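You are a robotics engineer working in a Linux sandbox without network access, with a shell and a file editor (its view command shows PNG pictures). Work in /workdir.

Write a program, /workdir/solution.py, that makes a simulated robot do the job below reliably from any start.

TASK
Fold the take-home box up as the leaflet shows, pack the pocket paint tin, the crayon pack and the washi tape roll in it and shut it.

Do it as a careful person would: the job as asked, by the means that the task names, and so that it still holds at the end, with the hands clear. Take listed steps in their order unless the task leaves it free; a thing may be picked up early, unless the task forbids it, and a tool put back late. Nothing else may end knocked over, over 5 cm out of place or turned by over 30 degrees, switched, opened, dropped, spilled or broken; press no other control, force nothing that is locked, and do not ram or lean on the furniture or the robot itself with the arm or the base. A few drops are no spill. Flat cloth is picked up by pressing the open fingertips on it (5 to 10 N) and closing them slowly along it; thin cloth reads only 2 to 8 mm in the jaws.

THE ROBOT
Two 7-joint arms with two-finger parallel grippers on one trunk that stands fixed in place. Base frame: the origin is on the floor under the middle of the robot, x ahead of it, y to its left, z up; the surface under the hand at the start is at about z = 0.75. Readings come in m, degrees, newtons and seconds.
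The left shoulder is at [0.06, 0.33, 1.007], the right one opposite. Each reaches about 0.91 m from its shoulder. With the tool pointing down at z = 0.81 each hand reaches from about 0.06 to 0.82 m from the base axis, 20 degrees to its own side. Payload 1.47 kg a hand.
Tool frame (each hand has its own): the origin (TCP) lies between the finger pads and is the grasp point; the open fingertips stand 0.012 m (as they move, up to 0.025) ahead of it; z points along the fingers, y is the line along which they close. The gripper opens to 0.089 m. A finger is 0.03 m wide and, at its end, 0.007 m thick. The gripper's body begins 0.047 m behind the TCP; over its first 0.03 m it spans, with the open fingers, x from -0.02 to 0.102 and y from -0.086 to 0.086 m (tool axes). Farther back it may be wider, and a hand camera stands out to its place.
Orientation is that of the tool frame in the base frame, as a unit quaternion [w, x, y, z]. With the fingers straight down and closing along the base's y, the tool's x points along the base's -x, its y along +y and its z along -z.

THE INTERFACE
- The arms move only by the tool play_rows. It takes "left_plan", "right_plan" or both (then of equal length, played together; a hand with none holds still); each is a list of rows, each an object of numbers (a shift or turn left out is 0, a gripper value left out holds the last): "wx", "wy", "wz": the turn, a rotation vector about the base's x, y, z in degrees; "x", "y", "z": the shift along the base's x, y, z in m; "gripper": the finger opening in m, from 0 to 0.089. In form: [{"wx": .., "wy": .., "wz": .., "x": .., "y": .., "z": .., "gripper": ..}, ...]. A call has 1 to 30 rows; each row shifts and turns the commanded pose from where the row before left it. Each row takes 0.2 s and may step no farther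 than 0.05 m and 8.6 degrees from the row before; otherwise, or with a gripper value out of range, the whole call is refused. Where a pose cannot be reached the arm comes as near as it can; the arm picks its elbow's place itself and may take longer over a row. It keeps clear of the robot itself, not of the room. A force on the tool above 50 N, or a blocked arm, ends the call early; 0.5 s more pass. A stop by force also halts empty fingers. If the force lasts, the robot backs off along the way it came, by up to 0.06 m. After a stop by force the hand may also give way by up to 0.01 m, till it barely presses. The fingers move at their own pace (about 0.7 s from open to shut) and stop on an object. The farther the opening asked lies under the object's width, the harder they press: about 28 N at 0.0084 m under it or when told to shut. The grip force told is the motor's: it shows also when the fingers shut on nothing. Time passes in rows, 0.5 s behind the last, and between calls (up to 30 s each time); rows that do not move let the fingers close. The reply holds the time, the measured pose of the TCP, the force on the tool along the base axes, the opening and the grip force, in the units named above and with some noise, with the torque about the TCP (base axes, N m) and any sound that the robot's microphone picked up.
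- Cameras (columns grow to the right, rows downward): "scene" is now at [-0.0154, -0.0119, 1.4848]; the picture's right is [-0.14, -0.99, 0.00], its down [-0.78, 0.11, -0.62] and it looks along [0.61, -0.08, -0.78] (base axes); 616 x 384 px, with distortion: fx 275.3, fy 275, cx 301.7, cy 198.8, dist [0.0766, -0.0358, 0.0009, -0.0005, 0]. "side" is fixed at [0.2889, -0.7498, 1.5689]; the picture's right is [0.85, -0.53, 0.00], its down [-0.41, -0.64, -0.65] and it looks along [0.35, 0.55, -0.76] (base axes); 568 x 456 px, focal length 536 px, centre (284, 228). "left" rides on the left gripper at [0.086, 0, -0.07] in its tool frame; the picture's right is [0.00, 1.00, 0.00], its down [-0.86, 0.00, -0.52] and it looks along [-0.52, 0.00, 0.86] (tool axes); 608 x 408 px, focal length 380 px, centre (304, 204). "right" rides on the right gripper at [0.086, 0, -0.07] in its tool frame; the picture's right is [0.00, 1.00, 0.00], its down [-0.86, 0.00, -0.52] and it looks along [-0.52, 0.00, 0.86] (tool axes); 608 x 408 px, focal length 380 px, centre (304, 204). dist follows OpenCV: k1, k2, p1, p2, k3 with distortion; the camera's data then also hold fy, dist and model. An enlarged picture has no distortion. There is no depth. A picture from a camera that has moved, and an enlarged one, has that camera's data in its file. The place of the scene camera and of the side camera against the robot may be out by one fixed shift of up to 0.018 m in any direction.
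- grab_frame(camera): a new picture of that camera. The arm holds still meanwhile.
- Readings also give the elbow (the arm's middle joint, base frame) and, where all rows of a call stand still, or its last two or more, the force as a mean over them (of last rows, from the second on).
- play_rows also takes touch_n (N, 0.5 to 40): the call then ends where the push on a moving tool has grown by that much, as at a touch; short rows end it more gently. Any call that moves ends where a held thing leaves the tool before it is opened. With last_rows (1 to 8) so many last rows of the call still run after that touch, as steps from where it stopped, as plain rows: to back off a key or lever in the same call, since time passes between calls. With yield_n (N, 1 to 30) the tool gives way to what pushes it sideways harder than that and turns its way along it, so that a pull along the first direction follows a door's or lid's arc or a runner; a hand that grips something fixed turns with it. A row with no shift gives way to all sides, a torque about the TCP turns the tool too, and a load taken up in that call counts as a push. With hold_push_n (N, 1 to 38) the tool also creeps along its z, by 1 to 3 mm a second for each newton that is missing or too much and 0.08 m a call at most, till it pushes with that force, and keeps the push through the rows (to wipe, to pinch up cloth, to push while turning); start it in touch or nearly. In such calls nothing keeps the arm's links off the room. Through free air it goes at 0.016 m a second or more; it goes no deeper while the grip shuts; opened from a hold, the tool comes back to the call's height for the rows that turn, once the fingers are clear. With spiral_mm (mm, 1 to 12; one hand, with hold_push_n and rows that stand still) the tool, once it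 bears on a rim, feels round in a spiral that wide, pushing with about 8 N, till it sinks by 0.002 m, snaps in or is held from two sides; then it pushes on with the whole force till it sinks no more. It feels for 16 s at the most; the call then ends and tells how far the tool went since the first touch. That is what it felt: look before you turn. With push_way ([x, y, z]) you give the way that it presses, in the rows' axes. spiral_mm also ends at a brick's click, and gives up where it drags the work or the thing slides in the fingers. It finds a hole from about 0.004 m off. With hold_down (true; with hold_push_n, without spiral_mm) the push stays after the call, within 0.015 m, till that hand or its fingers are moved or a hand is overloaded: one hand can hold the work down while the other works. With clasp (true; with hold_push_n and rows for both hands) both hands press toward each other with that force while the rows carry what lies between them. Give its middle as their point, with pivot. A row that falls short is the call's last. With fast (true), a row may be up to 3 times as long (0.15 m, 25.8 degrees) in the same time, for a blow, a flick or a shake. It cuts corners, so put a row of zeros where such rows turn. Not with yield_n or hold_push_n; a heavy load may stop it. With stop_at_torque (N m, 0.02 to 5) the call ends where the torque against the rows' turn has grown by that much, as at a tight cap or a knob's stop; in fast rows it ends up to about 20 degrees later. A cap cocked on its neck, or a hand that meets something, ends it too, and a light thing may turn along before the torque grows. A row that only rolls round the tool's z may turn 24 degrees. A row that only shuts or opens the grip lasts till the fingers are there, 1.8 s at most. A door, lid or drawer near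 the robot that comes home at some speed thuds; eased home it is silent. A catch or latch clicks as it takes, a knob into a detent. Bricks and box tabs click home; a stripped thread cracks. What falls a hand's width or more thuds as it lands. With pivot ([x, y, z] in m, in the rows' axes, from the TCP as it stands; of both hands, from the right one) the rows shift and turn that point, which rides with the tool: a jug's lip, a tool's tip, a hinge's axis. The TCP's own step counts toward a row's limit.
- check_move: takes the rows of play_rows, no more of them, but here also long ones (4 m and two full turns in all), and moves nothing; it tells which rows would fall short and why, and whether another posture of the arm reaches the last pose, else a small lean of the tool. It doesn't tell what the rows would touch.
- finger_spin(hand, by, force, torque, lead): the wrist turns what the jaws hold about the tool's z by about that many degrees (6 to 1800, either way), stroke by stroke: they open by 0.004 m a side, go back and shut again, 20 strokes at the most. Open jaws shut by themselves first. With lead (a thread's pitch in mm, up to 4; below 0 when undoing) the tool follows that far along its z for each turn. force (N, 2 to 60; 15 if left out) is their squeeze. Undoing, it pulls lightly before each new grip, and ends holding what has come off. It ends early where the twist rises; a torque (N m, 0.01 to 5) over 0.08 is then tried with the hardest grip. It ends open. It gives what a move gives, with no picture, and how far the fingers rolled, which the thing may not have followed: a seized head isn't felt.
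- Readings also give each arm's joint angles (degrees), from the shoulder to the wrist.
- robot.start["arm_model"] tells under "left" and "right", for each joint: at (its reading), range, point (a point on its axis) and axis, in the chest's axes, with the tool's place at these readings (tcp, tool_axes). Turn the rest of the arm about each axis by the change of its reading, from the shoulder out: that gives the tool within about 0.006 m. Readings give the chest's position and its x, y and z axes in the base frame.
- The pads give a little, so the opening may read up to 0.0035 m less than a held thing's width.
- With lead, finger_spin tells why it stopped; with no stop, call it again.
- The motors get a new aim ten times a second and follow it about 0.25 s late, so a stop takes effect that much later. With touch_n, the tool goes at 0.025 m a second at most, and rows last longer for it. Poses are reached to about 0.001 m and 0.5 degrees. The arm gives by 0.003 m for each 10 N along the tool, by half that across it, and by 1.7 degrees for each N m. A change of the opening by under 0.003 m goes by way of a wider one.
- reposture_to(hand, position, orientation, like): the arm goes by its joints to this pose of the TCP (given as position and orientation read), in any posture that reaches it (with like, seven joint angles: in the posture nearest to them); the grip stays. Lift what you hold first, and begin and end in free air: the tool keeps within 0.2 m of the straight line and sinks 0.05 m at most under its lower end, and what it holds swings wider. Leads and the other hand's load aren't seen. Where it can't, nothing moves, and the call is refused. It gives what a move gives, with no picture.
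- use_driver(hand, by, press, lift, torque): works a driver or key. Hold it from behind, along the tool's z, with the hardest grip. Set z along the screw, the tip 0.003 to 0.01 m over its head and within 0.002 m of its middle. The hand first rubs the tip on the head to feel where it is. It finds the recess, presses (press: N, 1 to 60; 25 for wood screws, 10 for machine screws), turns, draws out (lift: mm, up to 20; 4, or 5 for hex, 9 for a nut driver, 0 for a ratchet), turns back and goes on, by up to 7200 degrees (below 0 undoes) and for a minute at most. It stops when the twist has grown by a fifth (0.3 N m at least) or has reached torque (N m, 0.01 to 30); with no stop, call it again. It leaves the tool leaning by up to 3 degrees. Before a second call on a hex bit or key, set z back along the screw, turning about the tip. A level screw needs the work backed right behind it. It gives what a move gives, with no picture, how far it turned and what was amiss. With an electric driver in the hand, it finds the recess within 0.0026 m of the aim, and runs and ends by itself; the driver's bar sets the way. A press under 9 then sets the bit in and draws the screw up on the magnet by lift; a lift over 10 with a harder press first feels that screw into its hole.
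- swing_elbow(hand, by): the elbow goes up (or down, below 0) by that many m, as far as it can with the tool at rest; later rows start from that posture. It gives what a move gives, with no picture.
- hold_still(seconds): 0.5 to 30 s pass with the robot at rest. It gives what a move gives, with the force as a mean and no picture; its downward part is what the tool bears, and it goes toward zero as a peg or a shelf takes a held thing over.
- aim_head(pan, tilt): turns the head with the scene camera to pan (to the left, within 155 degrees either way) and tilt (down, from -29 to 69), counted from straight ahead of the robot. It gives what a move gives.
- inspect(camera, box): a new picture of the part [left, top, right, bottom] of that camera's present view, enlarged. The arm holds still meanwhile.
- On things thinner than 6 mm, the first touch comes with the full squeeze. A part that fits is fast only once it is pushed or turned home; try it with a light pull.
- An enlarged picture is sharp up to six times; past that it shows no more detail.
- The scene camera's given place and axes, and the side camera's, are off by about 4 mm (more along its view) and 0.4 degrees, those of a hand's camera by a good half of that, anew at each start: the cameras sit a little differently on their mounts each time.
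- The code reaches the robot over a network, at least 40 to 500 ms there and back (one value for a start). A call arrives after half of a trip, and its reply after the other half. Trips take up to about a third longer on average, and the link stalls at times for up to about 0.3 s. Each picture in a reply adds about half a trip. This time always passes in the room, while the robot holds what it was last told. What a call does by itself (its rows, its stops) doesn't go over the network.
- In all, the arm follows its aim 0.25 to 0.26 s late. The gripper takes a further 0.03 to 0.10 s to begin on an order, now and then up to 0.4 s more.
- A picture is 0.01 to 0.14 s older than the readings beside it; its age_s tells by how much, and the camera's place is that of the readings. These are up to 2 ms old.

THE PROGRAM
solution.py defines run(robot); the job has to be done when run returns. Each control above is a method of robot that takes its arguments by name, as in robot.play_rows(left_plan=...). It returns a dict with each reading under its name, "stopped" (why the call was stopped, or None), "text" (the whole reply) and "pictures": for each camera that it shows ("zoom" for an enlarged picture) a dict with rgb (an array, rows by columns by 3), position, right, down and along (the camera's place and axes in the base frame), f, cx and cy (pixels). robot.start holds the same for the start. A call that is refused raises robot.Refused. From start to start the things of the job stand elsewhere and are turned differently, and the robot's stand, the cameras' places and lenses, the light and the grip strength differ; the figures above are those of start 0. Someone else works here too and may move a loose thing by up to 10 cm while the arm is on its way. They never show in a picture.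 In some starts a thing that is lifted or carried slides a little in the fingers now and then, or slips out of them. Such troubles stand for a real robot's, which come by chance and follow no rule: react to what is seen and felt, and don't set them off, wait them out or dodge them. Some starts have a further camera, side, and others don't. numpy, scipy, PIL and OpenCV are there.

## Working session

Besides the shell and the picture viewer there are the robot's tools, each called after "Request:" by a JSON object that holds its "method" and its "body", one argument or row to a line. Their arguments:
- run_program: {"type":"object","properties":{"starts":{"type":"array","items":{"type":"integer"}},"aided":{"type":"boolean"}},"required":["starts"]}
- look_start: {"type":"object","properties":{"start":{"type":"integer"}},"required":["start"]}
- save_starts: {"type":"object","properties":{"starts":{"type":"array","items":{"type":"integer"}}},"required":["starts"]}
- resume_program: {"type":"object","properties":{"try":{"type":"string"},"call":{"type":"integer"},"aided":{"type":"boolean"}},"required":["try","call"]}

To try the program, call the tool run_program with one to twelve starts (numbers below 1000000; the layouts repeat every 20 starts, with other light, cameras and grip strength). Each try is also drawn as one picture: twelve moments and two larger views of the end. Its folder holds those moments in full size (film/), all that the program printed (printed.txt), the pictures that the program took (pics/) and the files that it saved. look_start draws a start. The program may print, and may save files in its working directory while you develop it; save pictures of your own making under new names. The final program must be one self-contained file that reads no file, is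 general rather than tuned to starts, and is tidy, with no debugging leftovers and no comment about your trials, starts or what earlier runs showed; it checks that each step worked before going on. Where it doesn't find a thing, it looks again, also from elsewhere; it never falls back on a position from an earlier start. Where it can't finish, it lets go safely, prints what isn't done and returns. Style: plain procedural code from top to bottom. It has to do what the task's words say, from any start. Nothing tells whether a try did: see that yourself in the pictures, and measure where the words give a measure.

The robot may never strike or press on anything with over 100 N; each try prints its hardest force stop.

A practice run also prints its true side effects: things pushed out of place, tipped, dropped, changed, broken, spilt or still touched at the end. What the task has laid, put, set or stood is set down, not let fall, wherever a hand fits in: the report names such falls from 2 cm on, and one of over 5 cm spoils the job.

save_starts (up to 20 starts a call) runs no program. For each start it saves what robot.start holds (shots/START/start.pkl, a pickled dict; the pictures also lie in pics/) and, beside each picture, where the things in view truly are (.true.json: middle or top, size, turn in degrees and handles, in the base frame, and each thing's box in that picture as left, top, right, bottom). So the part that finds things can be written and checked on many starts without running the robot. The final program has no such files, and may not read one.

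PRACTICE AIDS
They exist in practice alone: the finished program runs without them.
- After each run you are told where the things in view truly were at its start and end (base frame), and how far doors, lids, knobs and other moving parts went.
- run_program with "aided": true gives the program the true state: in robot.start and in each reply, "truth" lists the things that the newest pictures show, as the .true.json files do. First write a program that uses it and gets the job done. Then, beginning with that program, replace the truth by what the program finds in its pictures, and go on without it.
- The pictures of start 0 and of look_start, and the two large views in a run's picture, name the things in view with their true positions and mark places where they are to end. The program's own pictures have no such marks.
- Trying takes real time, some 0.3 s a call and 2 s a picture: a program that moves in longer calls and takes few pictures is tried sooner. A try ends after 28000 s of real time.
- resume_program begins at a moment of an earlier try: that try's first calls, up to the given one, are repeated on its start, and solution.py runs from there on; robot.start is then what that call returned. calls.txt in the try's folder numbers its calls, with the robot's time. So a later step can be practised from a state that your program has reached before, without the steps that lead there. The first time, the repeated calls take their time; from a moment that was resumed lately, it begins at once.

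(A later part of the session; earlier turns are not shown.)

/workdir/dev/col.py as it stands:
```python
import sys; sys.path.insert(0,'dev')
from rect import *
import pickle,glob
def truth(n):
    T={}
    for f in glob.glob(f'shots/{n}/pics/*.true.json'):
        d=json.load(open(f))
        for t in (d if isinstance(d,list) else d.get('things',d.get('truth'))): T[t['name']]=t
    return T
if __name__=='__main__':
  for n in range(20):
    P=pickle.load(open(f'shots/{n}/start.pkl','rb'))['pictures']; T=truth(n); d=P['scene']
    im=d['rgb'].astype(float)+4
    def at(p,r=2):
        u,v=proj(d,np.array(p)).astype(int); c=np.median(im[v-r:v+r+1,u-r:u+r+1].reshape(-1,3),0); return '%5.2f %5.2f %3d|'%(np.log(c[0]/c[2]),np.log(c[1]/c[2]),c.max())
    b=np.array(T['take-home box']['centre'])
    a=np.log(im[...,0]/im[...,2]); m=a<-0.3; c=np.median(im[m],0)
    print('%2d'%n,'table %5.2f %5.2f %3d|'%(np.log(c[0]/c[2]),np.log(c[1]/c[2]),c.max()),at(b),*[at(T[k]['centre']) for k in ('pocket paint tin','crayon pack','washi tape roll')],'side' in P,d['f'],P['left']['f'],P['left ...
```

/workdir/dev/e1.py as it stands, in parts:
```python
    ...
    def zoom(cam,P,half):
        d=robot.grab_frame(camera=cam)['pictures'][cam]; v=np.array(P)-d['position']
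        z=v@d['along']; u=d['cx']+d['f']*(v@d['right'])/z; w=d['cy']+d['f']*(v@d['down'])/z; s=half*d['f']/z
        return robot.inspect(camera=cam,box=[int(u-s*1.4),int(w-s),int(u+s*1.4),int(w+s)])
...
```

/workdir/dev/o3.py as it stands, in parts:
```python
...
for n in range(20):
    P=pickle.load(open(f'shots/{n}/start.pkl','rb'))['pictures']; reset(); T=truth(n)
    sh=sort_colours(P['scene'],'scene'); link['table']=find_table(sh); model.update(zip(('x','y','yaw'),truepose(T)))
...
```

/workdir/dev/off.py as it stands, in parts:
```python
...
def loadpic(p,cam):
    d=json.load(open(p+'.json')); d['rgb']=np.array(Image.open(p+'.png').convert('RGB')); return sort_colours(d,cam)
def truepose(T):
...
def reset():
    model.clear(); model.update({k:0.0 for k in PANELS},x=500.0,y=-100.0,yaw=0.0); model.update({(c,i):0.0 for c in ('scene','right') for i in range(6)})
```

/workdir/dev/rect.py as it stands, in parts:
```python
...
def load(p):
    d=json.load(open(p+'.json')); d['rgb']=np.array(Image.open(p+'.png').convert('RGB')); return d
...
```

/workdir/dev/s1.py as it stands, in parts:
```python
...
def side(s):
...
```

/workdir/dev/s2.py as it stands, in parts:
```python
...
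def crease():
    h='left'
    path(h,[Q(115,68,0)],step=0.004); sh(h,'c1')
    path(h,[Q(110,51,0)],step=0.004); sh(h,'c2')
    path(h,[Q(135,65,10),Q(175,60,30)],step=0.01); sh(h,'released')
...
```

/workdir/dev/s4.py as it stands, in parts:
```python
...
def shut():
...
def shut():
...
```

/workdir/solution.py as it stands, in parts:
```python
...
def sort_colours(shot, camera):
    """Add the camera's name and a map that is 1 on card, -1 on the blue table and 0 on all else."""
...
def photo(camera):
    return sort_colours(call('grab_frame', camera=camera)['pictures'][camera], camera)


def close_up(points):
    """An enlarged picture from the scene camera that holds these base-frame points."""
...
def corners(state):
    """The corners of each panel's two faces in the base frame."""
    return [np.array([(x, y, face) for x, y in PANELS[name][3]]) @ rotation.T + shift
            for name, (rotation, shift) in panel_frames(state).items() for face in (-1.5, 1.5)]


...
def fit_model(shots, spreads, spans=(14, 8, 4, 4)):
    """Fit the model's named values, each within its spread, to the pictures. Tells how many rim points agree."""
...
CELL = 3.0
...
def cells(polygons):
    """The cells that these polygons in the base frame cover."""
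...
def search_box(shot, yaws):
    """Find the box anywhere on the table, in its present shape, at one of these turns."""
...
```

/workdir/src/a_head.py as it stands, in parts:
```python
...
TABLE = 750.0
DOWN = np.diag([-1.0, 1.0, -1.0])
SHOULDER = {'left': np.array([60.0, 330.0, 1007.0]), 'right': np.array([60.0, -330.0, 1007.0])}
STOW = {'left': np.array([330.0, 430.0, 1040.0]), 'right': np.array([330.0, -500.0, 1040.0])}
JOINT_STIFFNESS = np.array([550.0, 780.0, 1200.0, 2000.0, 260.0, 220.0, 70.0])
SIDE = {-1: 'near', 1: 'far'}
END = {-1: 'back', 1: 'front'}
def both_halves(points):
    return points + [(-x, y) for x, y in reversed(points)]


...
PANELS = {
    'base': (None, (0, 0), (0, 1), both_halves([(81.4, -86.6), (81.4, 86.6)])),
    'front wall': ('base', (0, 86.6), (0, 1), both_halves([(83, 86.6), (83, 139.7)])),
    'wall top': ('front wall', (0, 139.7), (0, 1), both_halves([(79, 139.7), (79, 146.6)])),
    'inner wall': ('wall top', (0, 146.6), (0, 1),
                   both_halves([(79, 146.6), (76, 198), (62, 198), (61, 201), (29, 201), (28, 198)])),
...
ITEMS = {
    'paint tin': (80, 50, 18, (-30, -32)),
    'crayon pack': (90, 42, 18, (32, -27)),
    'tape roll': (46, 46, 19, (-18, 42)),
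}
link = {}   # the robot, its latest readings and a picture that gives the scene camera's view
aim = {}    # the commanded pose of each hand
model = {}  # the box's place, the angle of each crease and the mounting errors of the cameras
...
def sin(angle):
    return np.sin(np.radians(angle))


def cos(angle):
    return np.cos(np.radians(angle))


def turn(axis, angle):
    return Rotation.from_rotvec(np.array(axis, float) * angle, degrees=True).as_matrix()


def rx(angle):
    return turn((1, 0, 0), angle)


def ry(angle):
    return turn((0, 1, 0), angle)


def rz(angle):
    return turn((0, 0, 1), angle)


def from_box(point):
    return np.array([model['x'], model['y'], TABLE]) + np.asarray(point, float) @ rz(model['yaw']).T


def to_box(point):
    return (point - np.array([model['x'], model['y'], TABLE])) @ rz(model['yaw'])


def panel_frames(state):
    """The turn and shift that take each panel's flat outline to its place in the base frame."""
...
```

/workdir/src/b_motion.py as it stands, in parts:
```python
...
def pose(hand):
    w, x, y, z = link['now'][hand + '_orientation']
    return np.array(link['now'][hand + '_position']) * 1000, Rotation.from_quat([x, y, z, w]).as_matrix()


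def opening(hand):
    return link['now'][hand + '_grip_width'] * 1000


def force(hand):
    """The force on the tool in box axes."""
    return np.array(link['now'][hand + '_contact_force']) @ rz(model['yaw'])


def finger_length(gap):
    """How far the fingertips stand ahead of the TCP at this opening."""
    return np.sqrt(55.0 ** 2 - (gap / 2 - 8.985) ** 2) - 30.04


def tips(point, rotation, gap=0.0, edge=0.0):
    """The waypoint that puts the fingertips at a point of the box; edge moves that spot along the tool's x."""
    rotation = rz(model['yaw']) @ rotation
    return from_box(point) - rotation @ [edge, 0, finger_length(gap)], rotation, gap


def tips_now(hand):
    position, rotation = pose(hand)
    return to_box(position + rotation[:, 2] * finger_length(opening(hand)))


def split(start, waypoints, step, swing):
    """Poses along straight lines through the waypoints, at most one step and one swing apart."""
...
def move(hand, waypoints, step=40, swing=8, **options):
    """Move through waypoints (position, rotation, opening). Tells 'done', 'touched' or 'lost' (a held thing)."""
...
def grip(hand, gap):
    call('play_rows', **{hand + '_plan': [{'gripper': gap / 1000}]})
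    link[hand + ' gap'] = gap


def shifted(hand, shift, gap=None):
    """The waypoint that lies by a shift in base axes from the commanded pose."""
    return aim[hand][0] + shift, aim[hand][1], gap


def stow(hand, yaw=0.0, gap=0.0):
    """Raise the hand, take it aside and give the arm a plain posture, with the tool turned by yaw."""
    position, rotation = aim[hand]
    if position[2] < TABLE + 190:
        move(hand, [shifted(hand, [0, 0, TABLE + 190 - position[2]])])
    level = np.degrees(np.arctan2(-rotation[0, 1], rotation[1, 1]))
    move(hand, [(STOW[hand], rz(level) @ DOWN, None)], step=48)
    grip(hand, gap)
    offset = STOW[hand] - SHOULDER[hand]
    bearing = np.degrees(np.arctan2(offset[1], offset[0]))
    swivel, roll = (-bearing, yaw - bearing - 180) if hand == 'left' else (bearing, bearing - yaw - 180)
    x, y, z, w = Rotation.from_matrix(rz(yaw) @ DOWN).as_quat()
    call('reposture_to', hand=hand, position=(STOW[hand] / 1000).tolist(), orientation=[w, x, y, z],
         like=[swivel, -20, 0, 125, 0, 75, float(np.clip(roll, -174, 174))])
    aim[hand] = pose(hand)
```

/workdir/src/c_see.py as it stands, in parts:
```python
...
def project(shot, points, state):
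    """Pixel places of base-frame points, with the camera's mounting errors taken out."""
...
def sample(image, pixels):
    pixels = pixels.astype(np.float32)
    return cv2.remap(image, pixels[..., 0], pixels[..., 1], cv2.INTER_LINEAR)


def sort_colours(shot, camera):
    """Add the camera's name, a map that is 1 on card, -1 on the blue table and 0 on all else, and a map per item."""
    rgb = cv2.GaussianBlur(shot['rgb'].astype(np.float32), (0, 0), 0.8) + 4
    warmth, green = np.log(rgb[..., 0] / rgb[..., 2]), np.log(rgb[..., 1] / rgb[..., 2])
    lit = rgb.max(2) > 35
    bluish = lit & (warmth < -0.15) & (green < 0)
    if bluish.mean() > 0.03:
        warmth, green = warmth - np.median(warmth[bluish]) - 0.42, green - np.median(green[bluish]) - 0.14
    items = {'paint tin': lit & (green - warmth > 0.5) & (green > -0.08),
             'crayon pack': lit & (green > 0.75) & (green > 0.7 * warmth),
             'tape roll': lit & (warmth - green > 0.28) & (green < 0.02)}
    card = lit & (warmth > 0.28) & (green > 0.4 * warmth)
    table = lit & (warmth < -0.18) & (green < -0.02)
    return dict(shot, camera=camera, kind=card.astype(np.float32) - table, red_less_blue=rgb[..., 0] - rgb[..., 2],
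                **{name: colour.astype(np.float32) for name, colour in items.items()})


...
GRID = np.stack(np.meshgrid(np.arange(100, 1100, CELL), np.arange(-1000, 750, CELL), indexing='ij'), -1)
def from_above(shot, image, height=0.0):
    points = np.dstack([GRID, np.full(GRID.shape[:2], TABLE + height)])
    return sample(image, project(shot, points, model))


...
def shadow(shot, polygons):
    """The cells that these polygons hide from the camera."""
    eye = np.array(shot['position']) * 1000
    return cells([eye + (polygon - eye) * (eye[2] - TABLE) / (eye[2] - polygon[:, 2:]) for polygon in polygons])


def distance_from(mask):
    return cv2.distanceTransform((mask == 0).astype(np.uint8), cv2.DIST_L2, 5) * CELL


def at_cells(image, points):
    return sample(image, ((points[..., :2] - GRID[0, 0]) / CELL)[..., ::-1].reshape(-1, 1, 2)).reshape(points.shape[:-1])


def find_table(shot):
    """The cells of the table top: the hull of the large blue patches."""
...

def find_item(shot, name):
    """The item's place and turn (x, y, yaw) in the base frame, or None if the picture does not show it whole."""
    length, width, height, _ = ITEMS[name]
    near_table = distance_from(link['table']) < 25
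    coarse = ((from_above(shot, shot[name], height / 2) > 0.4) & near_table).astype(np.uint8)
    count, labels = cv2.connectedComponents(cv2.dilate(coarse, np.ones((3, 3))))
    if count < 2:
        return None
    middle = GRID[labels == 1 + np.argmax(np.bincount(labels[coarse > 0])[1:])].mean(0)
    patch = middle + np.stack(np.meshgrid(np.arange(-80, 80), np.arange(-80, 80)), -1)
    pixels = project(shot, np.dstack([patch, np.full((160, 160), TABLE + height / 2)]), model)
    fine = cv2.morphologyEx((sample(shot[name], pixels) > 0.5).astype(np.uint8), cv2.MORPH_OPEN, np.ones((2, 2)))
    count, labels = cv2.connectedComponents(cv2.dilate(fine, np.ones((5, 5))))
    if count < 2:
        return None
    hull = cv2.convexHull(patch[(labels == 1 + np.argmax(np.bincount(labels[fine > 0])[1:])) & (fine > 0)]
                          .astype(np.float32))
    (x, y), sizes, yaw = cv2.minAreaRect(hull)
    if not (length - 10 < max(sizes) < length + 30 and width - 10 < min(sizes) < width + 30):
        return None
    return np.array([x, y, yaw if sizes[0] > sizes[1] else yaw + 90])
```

View /workdir/pics/m.png

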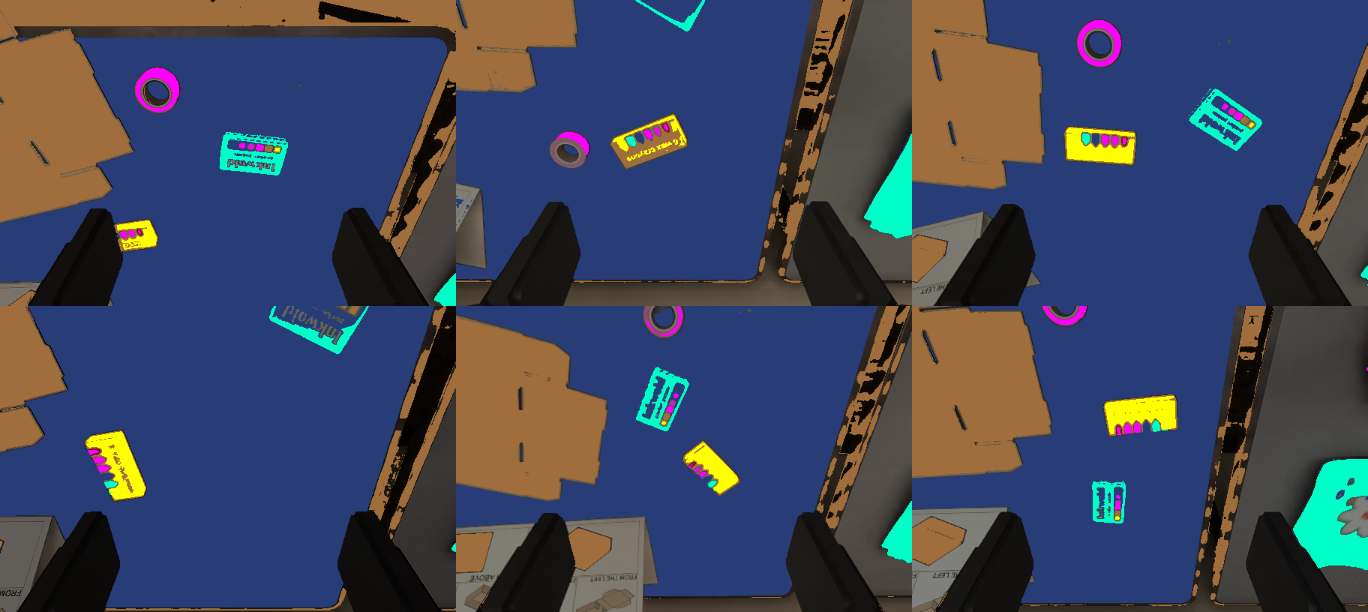

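```bash
cd /workdir; python - <<'EOF'
s=open('src/c_see.py').read()
s=s.replace("lit & (warmth - green > 0.28) & (green < 0.02)","lit & (warmth - green > 0.17) & (green < 0.05)")
a=s.index('def find_item')
s=s[:a]+'''def find_item(shot, name):
    """The item's place and turn (x, y, yaw) in the base frame, or None if the picture does not show it whole."""
    length, width, height, _ = ITEMS[name]
    coarse = (from_above(shot, shot[name], height) > 0.4) & (distance_from(link['table']) < 30)
    _, labels = cv2.connectedComponents(cv2.dilate(coarse.astype(np.uint8), np.ones((3, 3))))
    areas = np.bincount(labels[coarse], minlength=1)
    for label in [label for label in np.argsort(-areas)[:4] if areas[label] > 20]:
        patch = GRID[labels == label].mean(0) + np.stack(np.meshgrid(np.arange(-80, 80), np.arange(-80, 80)), -1)
        pixels = project(shot, np.dstack([patch, np.full((160, 160), TABLE + height)]), model)
        fine = cv2.morphologyEx((sample(shot[name], pixels) > 0.5).astype(np.uint8), cv2.MORPH_OPEN, np.ones((3, 3)))
        fine = (fine > 0) & (at_cells((labels == label).astype(np.float32), patch) > 0.1)
        if not fine.any():
            continue
        middle, sizes, yaw = cv2.minAreaRect(patch[fine].astype(np.float32))
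        extra = np.array([max(sizes) - length, min(sizes) - width])
        if extra.min() > -9 and extra.max() < 25:
            # The item's walls show on the camera's side only, so its top is measured from the other side.
            yaw += 90 * (sizes[0] < sizes[1])
            axes = rz(yaw)[:2, :2]
            view = (middle - np.array(shot['position'][:2]) * 1000) @ axes
            return np.array([*(middle + axes @ (np.clip(view / 30, -1, 1) * np.maximum(extra, 0) / 2)), yaw])
    return None


'''
open('src/c_see.py','w').write(s)
EOF
python dev/o3.py | cut -d'|' -f2 | tr '\n' ';'; cat >> dev/o2.py <<'EOF'
EOF
python - <<'EOF'
exec(open('dev/off.py').read())
N={'paint tin':'pocket paint tin','crayon pack':'crayon pack','tape roll':'washi tape roll'}
for n in (20,21,26,31):
    d=f'runs/052_start{n}/'; reset(); np_=np; model.update(eval(open(d+'printed.txt').read().split('\n')[1].split('} ')[0]+'}'))
    link['table']=find_table(loadpic(sorted(glob.glob(d+'pics/*scene.png'))[-1][:-4],'scene')); s=loadpic(sorted(glob.glob(d+'pics/*zoom.png'))[-1][:-4],'scene'); T=truth(n%20)
    for k,v in N.items():
        f=find_item(s,k); print('-' if f is None else '(%.0f %.0f %.0f)'%(*(f[:2]-1000*np.array(T[v]['centre'][:2])),0 if 'tape' in k else (f[2]-T[v]['yaw']+90)%180-90),end=' ')
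    print()
m=pickle.load(open('shots/3/start.pkl','rb'))['arm_model']['right']; print(m['range'])
EOF
```

```text
 (3 -2 -0) (1 -2 0) (3 -2 0) ; (-1 -1 0) (-2 -1 -0) - ; (1 -1 -0) - (2 0 0) ; (-3 -1 -1) (-7 -3 -0) (-5 0 0) ; (3 1 0) (1 0 1) (3 0 0) ; (-2 1 0) - - ; - (-6 4 -0) (-3 2 0) ; (2 -3 0) (-0 -3 -0) (3 -1 0) ; (0 3 0) (-4 4 0) - ; (-2 2 -0) (-2 2 -0) (0 2 0) ; (2 1 1) (-2 1 0) (1 -0 0) ; - (-2 1 0) - ; (-1 1 -0) (-2 4 0) - ; (6 1 0) (-1 1 -1) (1 -1 0) ; (2 -2 1) (-2 -2 -1) - ; - - (-4 6 0) ; (1 -2 -0) (-4 -1 -0) (2 1 0) ; (1 -1 0) (-1 -1 -0) - ; (-1 1 -1) - - ; (-3 -0 0) (-10 5 3) - ;(-1 -0 0) (-4 -0 2) - 
(-2 -1 0) (-4 -2 -0) (-2 -1 0) 
(-2 -2 0) (-2 -0 -0) (1 -1 0) 
(-1 2 1) (-3 3 -1) (-3 2 0) 
[[-175.0, 175.0], [-116.0, 118.0], [-175.0, 175.0], [-3.0, 181.0], [-175.0, 175.0], [-95.0, 178.0], [-175.0, 175.0]]
```

```bash
cd /workdir; python - <<'EOF'
s=open('src/a_head.py').read()
s=s.replace("JOINT_STIFFNESS","STOW_YAW = {'left': 140.0, 'right': -140.0}\nJOINT_STIFFNESS")
open('src/a_head.py','w').write(s)
s=open('src/b_motion.py').read()
a=s.index('def stow')
s=s[:a]+'''def settle(hand):
    """Let the hand come to rest in free air and count further moves from where it truly is."""
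    call('play_rows', **{hand + '_plan': [{'x': 0.0}] * 2})
    aim[hand] = pose(hand)


def rise(hand, height):
    """Raise the fingertips to this height over the table; this also ends a hold."""
    aim[hand] = pose(hand)
    if tips_now(hand)[2] < height - 5:
        move(hand, [shifted(hand, [0, 0, height - tips_now(hand)[2]])])
    settle(hand)


def halfway(hand, position):
    return np.array([*(position + STOW[hand])[:2] / 2, max(position[2], TABLE + 250)])


def stow(hand):
    """Raise the hand, take it aside and give the arm a plain posture with the wrist in mid range."""
    rotation = rz(STOW_YAW[hand]) @ DOWN
    if np.linalg.norm(pose(hand)[0] - STOW[hand]) < 10:
        return
    rise(hand, 120)
    move(hand, [(halfway(hand, aim[hand][0]), aim[hand][1], None), (STOW[hand], rotation, None)], step=45)
    grip(hand, 0)
    offset = STOW[hand] - SHOULDER[hand]
    bearing = np.degrees(np.arctan2(offset[1], offset[0]))
    sense = -1 if hand == 'left' else 1
    x, y, z, w = Rotation.from_matrix(rotation).as_quat()
    call('reposture_to', hand=hand, position=(STOW[hand] / 1000).tolist(), orientation=[w, x, y, z],
         like=[sense * bearing, -35, 0, 130, 0, 85, sense * (bearing - STOW_YAW[hand]) - 180])
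    aim[hand] = pose(hand)


def approach(hand, waypoints):
    """Come in from the stowed place, turning the tool on the first half of the way."""
    position, rotation, gap = waypoints[0]
    move(hand, [(halfway(hand, position), rotation, gap), *waypoints], step=45)


def press(hand, newtons, shift=(0, 0)):
    """Press straight down and keep pressing, with a small shift in box axes."""
    x, y, _ = rz(model['yaw']) @ [*shift, 0] / 3000
    reply = call('play_rows', **{hand + '_plan': [{'x': float(x), 'y': float(y)}] * 3 + [{'x': 0.0}] * 2},
                 hold_push_n=newtons, push_way=[0, 0, -1], hold_down=True)
    aim[hand] = pose(hand)
    return reply


def brace(hand, newtons, sideways=(0, 0)):
    """Set the holding hand's push, and its sideways force against what the other hand is about to do."""
    for _ in range(3):
        miss = force(hand)[:2] - sideways
        if np.linalg.norm(miss) < 2.5 and abs(force(hand)[2] - newtons) < 4:
            break
        press(hand, newtons, np.clip(miss * 0.45, -6, 6))
    if force(hand)[2] < newtons / 2:
        raise RuntimeError(f'the {hand} hand does not hold the box down')


def hold(hand, y, rotation, newtons, gap=0.0):
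    """Hold the box down by its base, unless the hand does so already."""
    if force(hand)[2] > 8 and np.linalg.norm(tips_now(hand)[:2] - [0, y]) < 20:
        return
    stow(hand)
    look()
    approach(hand, [tips((0, y, 120), rotation, gap), tips((0, y, 12 + gap / 15), rotation, gap)])
    if move(hand, [tips((0, y, -3), rotation, gap)], touch_n=3) != 'touched':
        raise RuntimeError('the base was not felt')
    press(hand, newtons)


def compliance(hand):
    """How far the fingertips give way to a force in this posture, in mm per N along the box's axes."""
    arm = link['robot'].start['arm_model'][hand]
    points, axes = np.array(arm['point']), np.array(arm['axis'])
    tip = np.array(arm['tcp']) + 0.024 * np.array(arm['tool_axes'])[2]
    for j, angle in enumerate(link['now'][hand + '_joint angles']):
        rotation = turn(axes[j], angle - arm['at'][j])
        tip = points[j] + rotation @ (tip - points[j])
        points[j + 1:] = points[j] + (points[j + 1:] - points[j]) @ rotation.T
        axes[j + 1:] = axes[j + 1:] @ rotation.T
    levers = (np.cross(axes, tip - points) @ rz(model['yaw'])).T
    return levers / JOINT_STIFFNESS @ levers.T * 1000


'''
open('src/b_motion.py','w').write(s)
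EOF
cat > src/d_survey.py <<'EOF'
# ---------------------------------------------------------------- finding things and making room

def find_blank():
    """Find the flat blank, and learn the cameras' mounting errors from views of it all round."""
    for hand in aim:
        stow(hand)
    for pan, tilt in ((-8, 55), (-25, 50), (10, 50)):
        call('aim_head', pan=pan, tilt=tilt)
        link['scene'] = photo('scene')
        link['table'] = find_table(link['scene'])
        search_box(link['scene'], range(-60, 61, 3))
        if fit_model([link['scene']], {'x': 30, 'y': 30, 'yaw': 5}, (4, 4, 3)) > 100:
            break
    else:
        raise RuntimeError('the blank was not found')
    shots = []
    for yaw in (-90, -180, -270):
        rotation = rz(yaw - model['yaw']) @ DOWN
        move('right', [tips(rotation[:, 0] * (30 if yaw == -180 else 80) + [0, 0, 240], rotation, 89)], step=45)
        settle('right')
        shots.append(photo('right'))
    stow('right')
    scene = close_up(np.vstack(corners(model)))
    fit_model(shots, {'x': 30, 'y': 30, 'yaw': 2}, (50, 30, 16, 10))
    fit_model([scene], {('scene', i): 15 for i in range(3)}, (30, 16, 8))
    spreads = {'x': 10, 'y': 10, 'yaw': 1}
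    spreads.update({('right', i): 2.0 if i < 3 else 0.25 for i in range(6)})
    spreads.update({('scene', i): 15.0 if i < 3 else 0.4 for i in range(6)})
    if fit_model([scene, *shots], spreads, (10, 6, 4, 3)) < 300:
        raise RuntimeError('the cameras do not agree on the blank')
    link['scene'] = photo('scene')
    link['table'] = find_table(link['scene'])


def locate(name):
    """Look for an item: from the head, beside the box and then all over the table, and then from the left hand."""
    x, y = model['x'], model['y']
    for middle, half in (((x, y + 270), 200), ((x + 150, y + 330), 130), ((x - 60, y + 330), 130), ((x, y), 200),
                         ((x + 150, y + 150), 130), ((x, y + 500), 200), ((x, y - 300), 250)):
        place = find_item(close_up([(middle[0] + dx, middle[1] + dy, TABLE)
                                    for dx in (-half, half) for dy in (-half, half)]), name)
        if place is not None:
            return place
    for spot in ((400, 200), (550, 200), (480, 0)):
        move('left', [(np.array([*spot, TABLE + 290]), rz(20) @ DOWN, 89)])
        settle('left')
        place = find_item(photo('left'), name)
        if place is not None:
            return place
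    raise RuntimeError(f'the {name} was not found')


def item_outline(name, place, height=0.0):
    length, width = ITEMS[name][:2]
    outline = np.array([(x * length / 2, y * width / 2, 0) for x, y in ((1, 1), (1, -1), (-1, -1), (-1, 1))])
    return outline @ rz(place[2]).T + [place[0], place[1], TABLE + height]


def item_radius(name):
    length, width = ITEMS[name][:2]
    return np.hypot(length, width) / 2 if length > width else length / 2


def placed(points, poses):
    """Points in box coordinates as they would lie in the base frame for each pose (x, y, yaw) of the box."""
    points, poses = np.array(points, float), np.array(poses, float)[:, None]
    c, s = cos(poses[..., 2]), sin(poses[..., 2])
    return np.stack([poses[..., 0] + c * points[:, 0] - s * points[:, 1],
                     poses[..., 1] + s * points[:, 0] + c * points[:, 1]], -1)


def box_pose():
    return np.array([model['x'], model['y'], model['yaw']])


def obstacle_distance(places):
    """For each cell, how far it is from anything on the table that is neither the box nor an item."""
    shot = photo('scene')
    known = shadow(shot, corners(model) + [item_outline(name, place, height)
                                           for name, place in places.items() for height in (0, 19)])
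    other = (from_above(shot, shot['kind']) > -0.5) & (link['table'] > 0) & (distance_from(known) > 9)
    return distance_from(cv2.morphologyEx(other.astype(np.uint8), cv2.MORPH_OPEN, np.ones((7, 7))))


def choose_work_pose(clearance, places):
    """The pose of the box that both arms reach best, on the table, clear of the leaflet and near where it lies."""
    poses = np.array([(x, y, yaw) for x in range(300, 621, 10) for y in range(-200, 101, 10)
                      for yaw in range(-15, 11, 5)] + [box_pose()], float)
    cost = (np.linalg.norm(poses[:, :2] - box_pose()[:2], axis=1) / 40) ** 2 + ((poses[:, 2] + 7) / 3) ** 2
    wrists = {'right': [(160, 35), (140, -110), (0, -640), (-200, -470), (225, -470)],
              'left': [(140, 110), (0, 225), (0, 53), (32, -27)]}
    for hand, points in wrists.items():
        reach = np.linalg.norm(placed(points, poses) - SHOULDER[hand][:2], axis=-1)
        cost += ((np.maximum(reach - 630, 0) / 5) ** 2 + (np.maximum(290 - reach, 0) / 10) ** 2).sum(1)
    far_edge = [(135, y) for y in range(-140, 141, 35)] + [(122, -200), (122, -290), (0, 220), (0, -380)]
    cost += (np.maximum(80 - at_cells(clearance, placed(far_edge, poses)).min(1), 0) / 3) ** 2
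    support = at_cells(distance_from(1 - link['table']), placed(PANELS['base'][3] + [(0, 200), (0, -330)], poses))
    cost += (np.maximum(35 - support.min(1), 0) / 1.5) ** 2
    for name, place in places.items():
        offset = place[:2] - poses[:, :2]
        across = offset[:, 0] * cos(poses[:, 2]) + offset[:, 1] * sin(poses[:, 2])
        along = offset[:, 1] * cos(poses[:, 2]) - offset[:, 0] * sin(poses[:, 2])
        cost += 10 * ((along < 260 + item_radius(name)) & (np.abs(across) < 160 + item_radius(name)))
    return poses[np.argmin(cost)]


def make_room():
    """Choose where to fold the box, and move the items that lie in the way there or too far out."""
    places = {name: locate(name) for name in ITEMS}
    clearance = obstacle_distance(places)
    link['work'] = choose_work_pose(clearance, places)
    track = np.linspace(box_pose(), link['work'], 30)
    blank = both_halves([(138, -350), (138, 148), (85, 205)])
    room = both_halves([(150, -440), (160, 160), (95, 225), (45, 260)])
    from_work = distance_from(cells([*placed(blank, track), *placed(room, track[-1:])]))
    reach = np.linalg.norm(GRID - SHOULDER['left'][:2], axis=-1)
    inside = distance_from(1 - link['table'])
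    for name in sorted(ITEMS, key=lambda name: -at_cells(from_work, places[name][None])[0]):
        if (from_work[cells([item_outline(name, places[name])]) > 0].min() > 3
                and at_cells(reach.astype(np.float32), places[name][None])[0] < 690):
            continue
        radius = item_radius(name)
        slack = np.minimum.reduce([from_work - radius, inside - radius, clearance - radius - 50, 660 - reach,
                                   reach - 250, *(np.linalg.norm(GRID - place[:2], axis=-1) - radius - 15
                                                  - item_radius(other) for other, place in places.items()
                                                  if other != name)])
        score = np.minimum(slack, 12) - np.linalg.norm(GRID - places[name][:2], axis=-1) / 100
        if slack.max() < -15:
            raise RuntimeError(f'there is no room to put the {name} aside')
        spot = GRID[np.unravel_index(np.argmax(score), score.shape)]
        places[name] = transfer(name, places, np.array([*spot, places[name][2]]), 0)
    stow('left')


EOF
cat > src/e_items.py <<'EOF'
# ---------------------------------------------------------------- handling the items

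def grasp_pose(name, place, others):
    """The yaw, lean and roll of the left hand that reach an item, as upright and clear of others as can be."""
    length, width = ITEMS[name][:2]
    best = (np.inf, None)
    for yaw in 30 + (place[2] + np.arange(0, 360, 180 if length > width else 20) - 30) % 360:
        fingers = place[:2] + np.outer([-1, 1], rz(yaw)[:2, 1]) * (width / 2 + 15)
        crowd = sum(max(0, item_radius(other) + 20 - np.linalg.norm(fingers - spot[:2], axis=1).min())
                    for other, spot in others.items() if other != name)
        for lean in (0, 10, -10, 20, -20, 30):
            for roll in (0, 10, -10, 18, -18):
                wrist = [*place[:2], TABLE + 60] - 271 * (rz(yaw) @ ry(lean) @ rx(roll) @ DOWN)[:, 2]
                cost = (abs(lean) + 3 * abs(roll) + crowd + abs(yaw - 140) / 30
                        + 5 * max(0, np.linalg.norm(wrist - SHOULDER['left']) - 680))
                if yaw < 290 and cost < best[0]:
                    best = (cost, (yaw, lean, roll))
    return best[1]


def over(point, height, yaw, lean, roll, gap):
    """The waypoint that has the left fingertips at the right level for an item whose underside is at this height."""
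    rotation = rz(yaw) @ ry(lean) @ rx(roll) @ DOWN
    level = TABLE + height + 5 + 13 * abs(sin(lean)) + gap / 2 * abs(sin(roll))
    return np.array([*point[:2], level]) - rotation[:, 2] * finger_length(gap), rotation, gap


def pick(name, place, others):
    """Find the item again from just above it and take it. Tells where it lay and how the hand holds it."""
    width = ITEMS[name][1]
    for _ in range(4):
        grasp = grasp_pose(name, place, others)
        move('left', [over(place, 100, *grasp, 80)], step=45)
        settle('left')
        seen = find_item(photo('left'), name)
        if seen is None:
            stow('left')
            place = locate(name)
            continue
        moved, place = np.linalg.norm(seen[:2] - place[:2]), seen
        if moved < 15:
            break
    else:
        raise RuntimeError(f'the {name} does not lie still under the hand')
    if width < ITEMS[name][0]:
        grasp = (grasp[0] + (place[2] - grasp[0] + 90) % 180 - 90, *grasp[1:])
    floor = 3 if np.abs(to_box([*place[:2], TABLE])).max() < 80 else 0
    gap = width + (10 if floor else 24)
    move('left', [over(place, 70, *grasp, gap), over(place, 26 + floor, *grasp, gap)], step=25)
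    if move('left', [over(place, floor, *grasp, gap)], step=5, touch_n=5) == 'touched':
        raise RuntimeError(f'the fingers met something over the {name}')
    grip('left', width - 10)
    if not width - 6 < opening('left') < width + 4:
        grip('left', gap)
        raise RuntimeError(f'the {name} is not in the fingers')
    return place, grasp


def transfer(name, places, goal, floor):
    """Carry an item to a goal (x, y, yaw) on the table (floor 0) or in the box (floor 3). Tells where it ends."""
    width, place = ITEMS[name][1], places[name]
    for _ in range(4):
        try:
            place, (yaw, lean, roll) = pick(name, place, places)
            end_yaw = yaw if not floor else min(goal[2] + np.array([0, 180]), key=lambda a: abs(a - yaw))

            def carried(point, height, at_yaw, at_roll=0):
                return (*over(point, height, at_yaw, lean, at_roll, width)[:2], None)

            top = 67 if floor else 32
            way = goal[:2] - place[:2]
            rim = goal[:2] - way * min(1, 200 / max(np.linalg.norm(way), 1))
            if move('left', [carried(place, 32, yaw, roll), carried(rim, top, yaw), carried(goal, top, end_yaw),
                             carried(goal, floor + 24, end_yaw)], step=20) == 'lost':
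                raise RuntimeError(f'the {name} slipped out')
            move('left', [carried(goal, floor - 4, end_yaw)], step=2.5, touch_n=3)
            grip('left', width + 7)
            move('left', [shifted('left', -aim['left'][1][:, 2] * 25), over(goal, 110, end_yaw, lean, 0, width + 7)], 25)
            grip('left', 80)
            place = find_item(photo('left'), name)
            if place is not None and np.linalg.norm(place[:2] - goal[:2]) < (12 if floor else 20):
                return place
            raise RuntimeError(f'the {name} is not where it was to go')
        except RuntimeError as trouble:
            print(f'Trying again: {trouble}.')
            stow('left')
            place = locate(name)
    raise RuntimeError(f'the {name} could not be moved')


def pack():
    """Set the three items down side by side in the box, clear of where the wings and the flap will go."""
    for hand in aim:
        stow(hand)
    places = {name: locate(name) for name in ITEMS}
    look()
    for name, (_, _, _, spot) in ITEMS.items():
        goal = np.array([*from_box((*spot, 0))[:2], model['yaw'] + 90])
        if np.linalg.norm(places[name][:2] - goal[:2]) > 12:
            places[name] = transfer(name, places, goal, 3)
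    stow('left')


EOF
cat > src/f_fold.py <<'EOF'
# ---------------------------------------------------------------- folding the tray

def edge_pose(yaw, way, crease, out, height):
    """Shut fingers, narrow side first, whose leading edge is this far out from a crease and this high."""
    way, upright = np.array([*way, 0.0]), rz(yaw) @ DOWN
    rotation = turn(np.cross(way, [0, 0, 1]), 2) @ upright
    return tips(np.array([*crease, height]) + way * out, rotation, 0, -15 * np.sign(upright[:, 0] @ way))


def reach_edge(hand, yaw, way, crease, length):
    """Set the fingers down beside a flat panel's free edge."""
    approach(hand, [edge_pose(yaw, way, crease, length + 9, 90), edge_pose(yaw, way, crease, length + 9, 10)])
    settle(hand)


def prise_side(s):
    """Push hard on a side's cut edge and carry it up along its arc by friction, so that a finger fits under it."""
    length, push, way = 53.4, 15, np.array([s, 0, 0])

    def edge(out, height):
        return edge_pose(0, (s, 0), (s * 81.4, 35), out, height)

    reach_edge('right', 0, (s, 0), (s * 81.4, 35), length)
    move('right', [edge(length + 9, -0.3), edge(length - 3, -0.3)], step=4)
    error, give = s * tips_now('right')[0] - 81.4 - 15 - length, rz(model['yaw']) @ compliance('right')

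    def arc(angle):
        bend = 200 / length * min(1, angle / 14)
        load = way * (push * cos(angle) + bend * sin(angle)) + [0, 0, push * sin(angle) - bend * cos(angle)]
        position, rotation, gap = edge(error + length * cos(angle), length * sin(angle) - 0.5)
        return position - give @ load, rotation, gap

    move('right', [arc(0)], step=3)
    move('right', [arc(angle) for angle in range(6, 43, 6)], step=12)
    move('right', [edge(58, 36), edge(length + 9, 24)], step=20)


def fold_side(s):
    """Fold a side up: prise it off the table, get a finger behind it and press it far over onto the base."""
    name = f'{SIDE[s]} side'

    def edge(x, height):
        return edge_pose(0, (s, 0), (0, -40), x, height)

    hold('left', 50, rx(-25) @ DOWN, 28)
    brace('left', 28, (-s * 7, 0))
    look()
    if model[name] < 12:
        prise_side(s)
        move('right', [edge(150, 25)])
        look([{name: angle} for angle in range(0, 51, 4)])
        if model[name] < 12:
            raise RuntimeError(f'the {name} did not come up')
    else:
        approach('right', [edge(146, 90)])
    move('right', [edge(143, 25), edge(143, 5)])
    move('right', [edge(x, z) for x, z in ((120, 6), (105, 15), (85, 36), (55, 40), (30, 40))], step=8)
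    move('right', [edge(22, 24)], step=5)
    move('right', [edge(30, 45), edge(60, 58), edge(100, 70), edge(110, 110)], step=15)
    stow('right')
    look([{name: angle} for angle in (85, *range(10, 80, 5))])
    if model[name] < 72:
        raise RuntimeError(f'the {name} does not stand')


def slide_box():
    """Take the box by its standing near side and slide it to the work pose."""
    for hand in aim:
        stow(hand)
    look()
    if (np.abs(link['work'] - box_pose()) < (12, 15, 3)).all():
        return
    rotation = rz(-90) @ DOWN
    approach('right', [tips((-85, -30, 100), rotation, 34), tips((-85, -30, 26), rotation, 34)])
    move('right', [tips((-83, -30, 26), rotation)])
    grip('right', 0)
    if opening('right') < 1.5:
        raise RuntimeError('the near side is not in the fingers')
    track = []
    for state in np.linspace(box_pose(), link['work'], 8)[1:]:
        model.update(zip(('x', 'y', 'yaw'), state))
        track.append(tips((-81.4, -30, 26), rotation))
    move('right', track, step=12, swing=4)
    grip('right', 30)
    stow('right')
    look()
    if (np.abs(link['work'] - box_pose()) > (15, 20, 5)).any():
        raise RuntimeError('the box did not come along')


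def fold_ear(hand, s, e, squeeze):
    """Sweep an ear into the box with one finger and pinch it toward its side to set the crease."""
    name, rotation = f'{SIDE[s]} {END[e]} ear', rz(90 * e) @ DOWN

    def finger(x, y, z=22, gap=50):
        return tips((s * (x + gap / 2), e * y, z), rotation, gap)

    look()
    move(hand, [finger(60, 150, 110), finger(112, 112, 110), finger(112, 112)])
    move(hand, [finger(90, 122), finger(60, 122), finger(36, 110), finger(34, 53)], step=12)
    move(hand, [finger(83 - squeeze, 53, gap=squeeze)], step=5)
    print('ear pinch', opening(hand) - squeeze, link['now'][hand + '_gripper_force'], force(hand))
    move(hand, [finger(34, 53), finger(34, 105)], step=20)
    move(hand, [finger(34, 105, 110), tips((0, e * 190, 130), rotation, 50)])
    look([{name: angle} for angle in (90 if e < 0 else 80, *range(0, 70, 10))])
    if model[name] < 65:
        raise RuntimeError(f'the {name} did not stay in')


def fold_ears(e):
    """Fold in the two ears at one end. The back ears must rest square, or they would jam the back wall."""
    hand, holder = ('right', 'left') if e < 0 else ('left', 'right')
    stow(hand)
    hold(holder, 50 if e < 0 else -40, rx(25 * e) @ DOWN, 14)
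    brace(holder, 14)
    approach(hand, [tips((0, e * 190, 130), rz(90 * e) @ DOWN, 50)])
    for s in SIDE:
        if model[f'{SIDE[s]} {END[e]} ear'] < 65:
            fold_ear(hand, s, e, 17 if e < 0 else 28)
    stow(hand)


def front_pose(y, z, lean, gap=0.0):
    """The left hand leaning over the front, with the inner face of its leading fingertip at (y, z)."""
    return tips((0, y + gap / 2 * cos(lean), z - gap / 2 * sin(lean)), rx(-lean) @ DOWN, gap)


def front_arc(angle, lean, radius, gap=0.0):
    return front_pose(86.6 + radius * cos(angle), 1.5 + radius * sin(angle), lean, gap)


def front_span(y, z, outer_z):
    """Open fingers, one at (y, z) over the inner wall and one on the front wall's outside at height outer_z."""
    return front_pose(y, z, np.degrees(np.arctan2(z - outer_z, 88 - y)), np.hypot(z - outer_z, 88 - y))


def front_shape(front, top, inner):
    return {'front wall': front, 'wall top': top, 'inner wall': inner}


def prise_front():
    """Lift the front strip's end by friction, so that a finger fits under it."""
    length = 111.4

    def edge(out, height):
        return edge_pose(90, (0, 1), (0, 86.6), out, height)

    def arc(angle):
        radius = length - 6 - angle / 5
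        return edge(radius * cos(angle), radius * sin(angle) + 0.3)

    reach_edge('left', 90, (0, 1), (0, 86.6), length)
    move('left', [edge(length + 9, 0.3), arc(0)], step=4)
    move('left', [arc(angle) for angle in (2, 4, 6, 10, 15)], step=3)
    move('left', [arc(angle) for angle in range(20, 56, 5)], step=6)
    move('left', [edge(length + 9, 60), front_pose(215, 50, 35)], step=20)


def fold_front():
    """Raise the front wall, roll the inner wall over the ears and press until its tabs click into the base."""
    stow('left')
    hold('right', -40, rx(25) @ DOWN, 24)
    brace('right', 24, (0, -3))
    look()
    prise_front()
    look([front_shape(a * 0.6, a * 0.2, a * 0.2) for a in range(0, 50, 4)])
    move('left', [front_pose(205, 8, 35)])
    move('left', [front_pose(182, 8, 35), *(front_arc(angle, lean, 91) for angle, lean in (
        (12, 35), (20, 35), (30, 35), (40, 30), (50, 20), (60, 10), (68, 0)))], step=8)
    move('left', [front_pose(115, 68, 0), front_pose(110, 51, 0)], step=4)
    move('left', [front_pose(135, 65, 10), front_pose(175, 60, 30)], step=10)
    look([front_shape(a, b, b) for a in range(20, 60, 8) for b in range(10, 60, 8)])
    move('left', [front_pose(165, 25, 35), front_pose(150, 7, 35), front_pose(132, 7, 35)], step=12)
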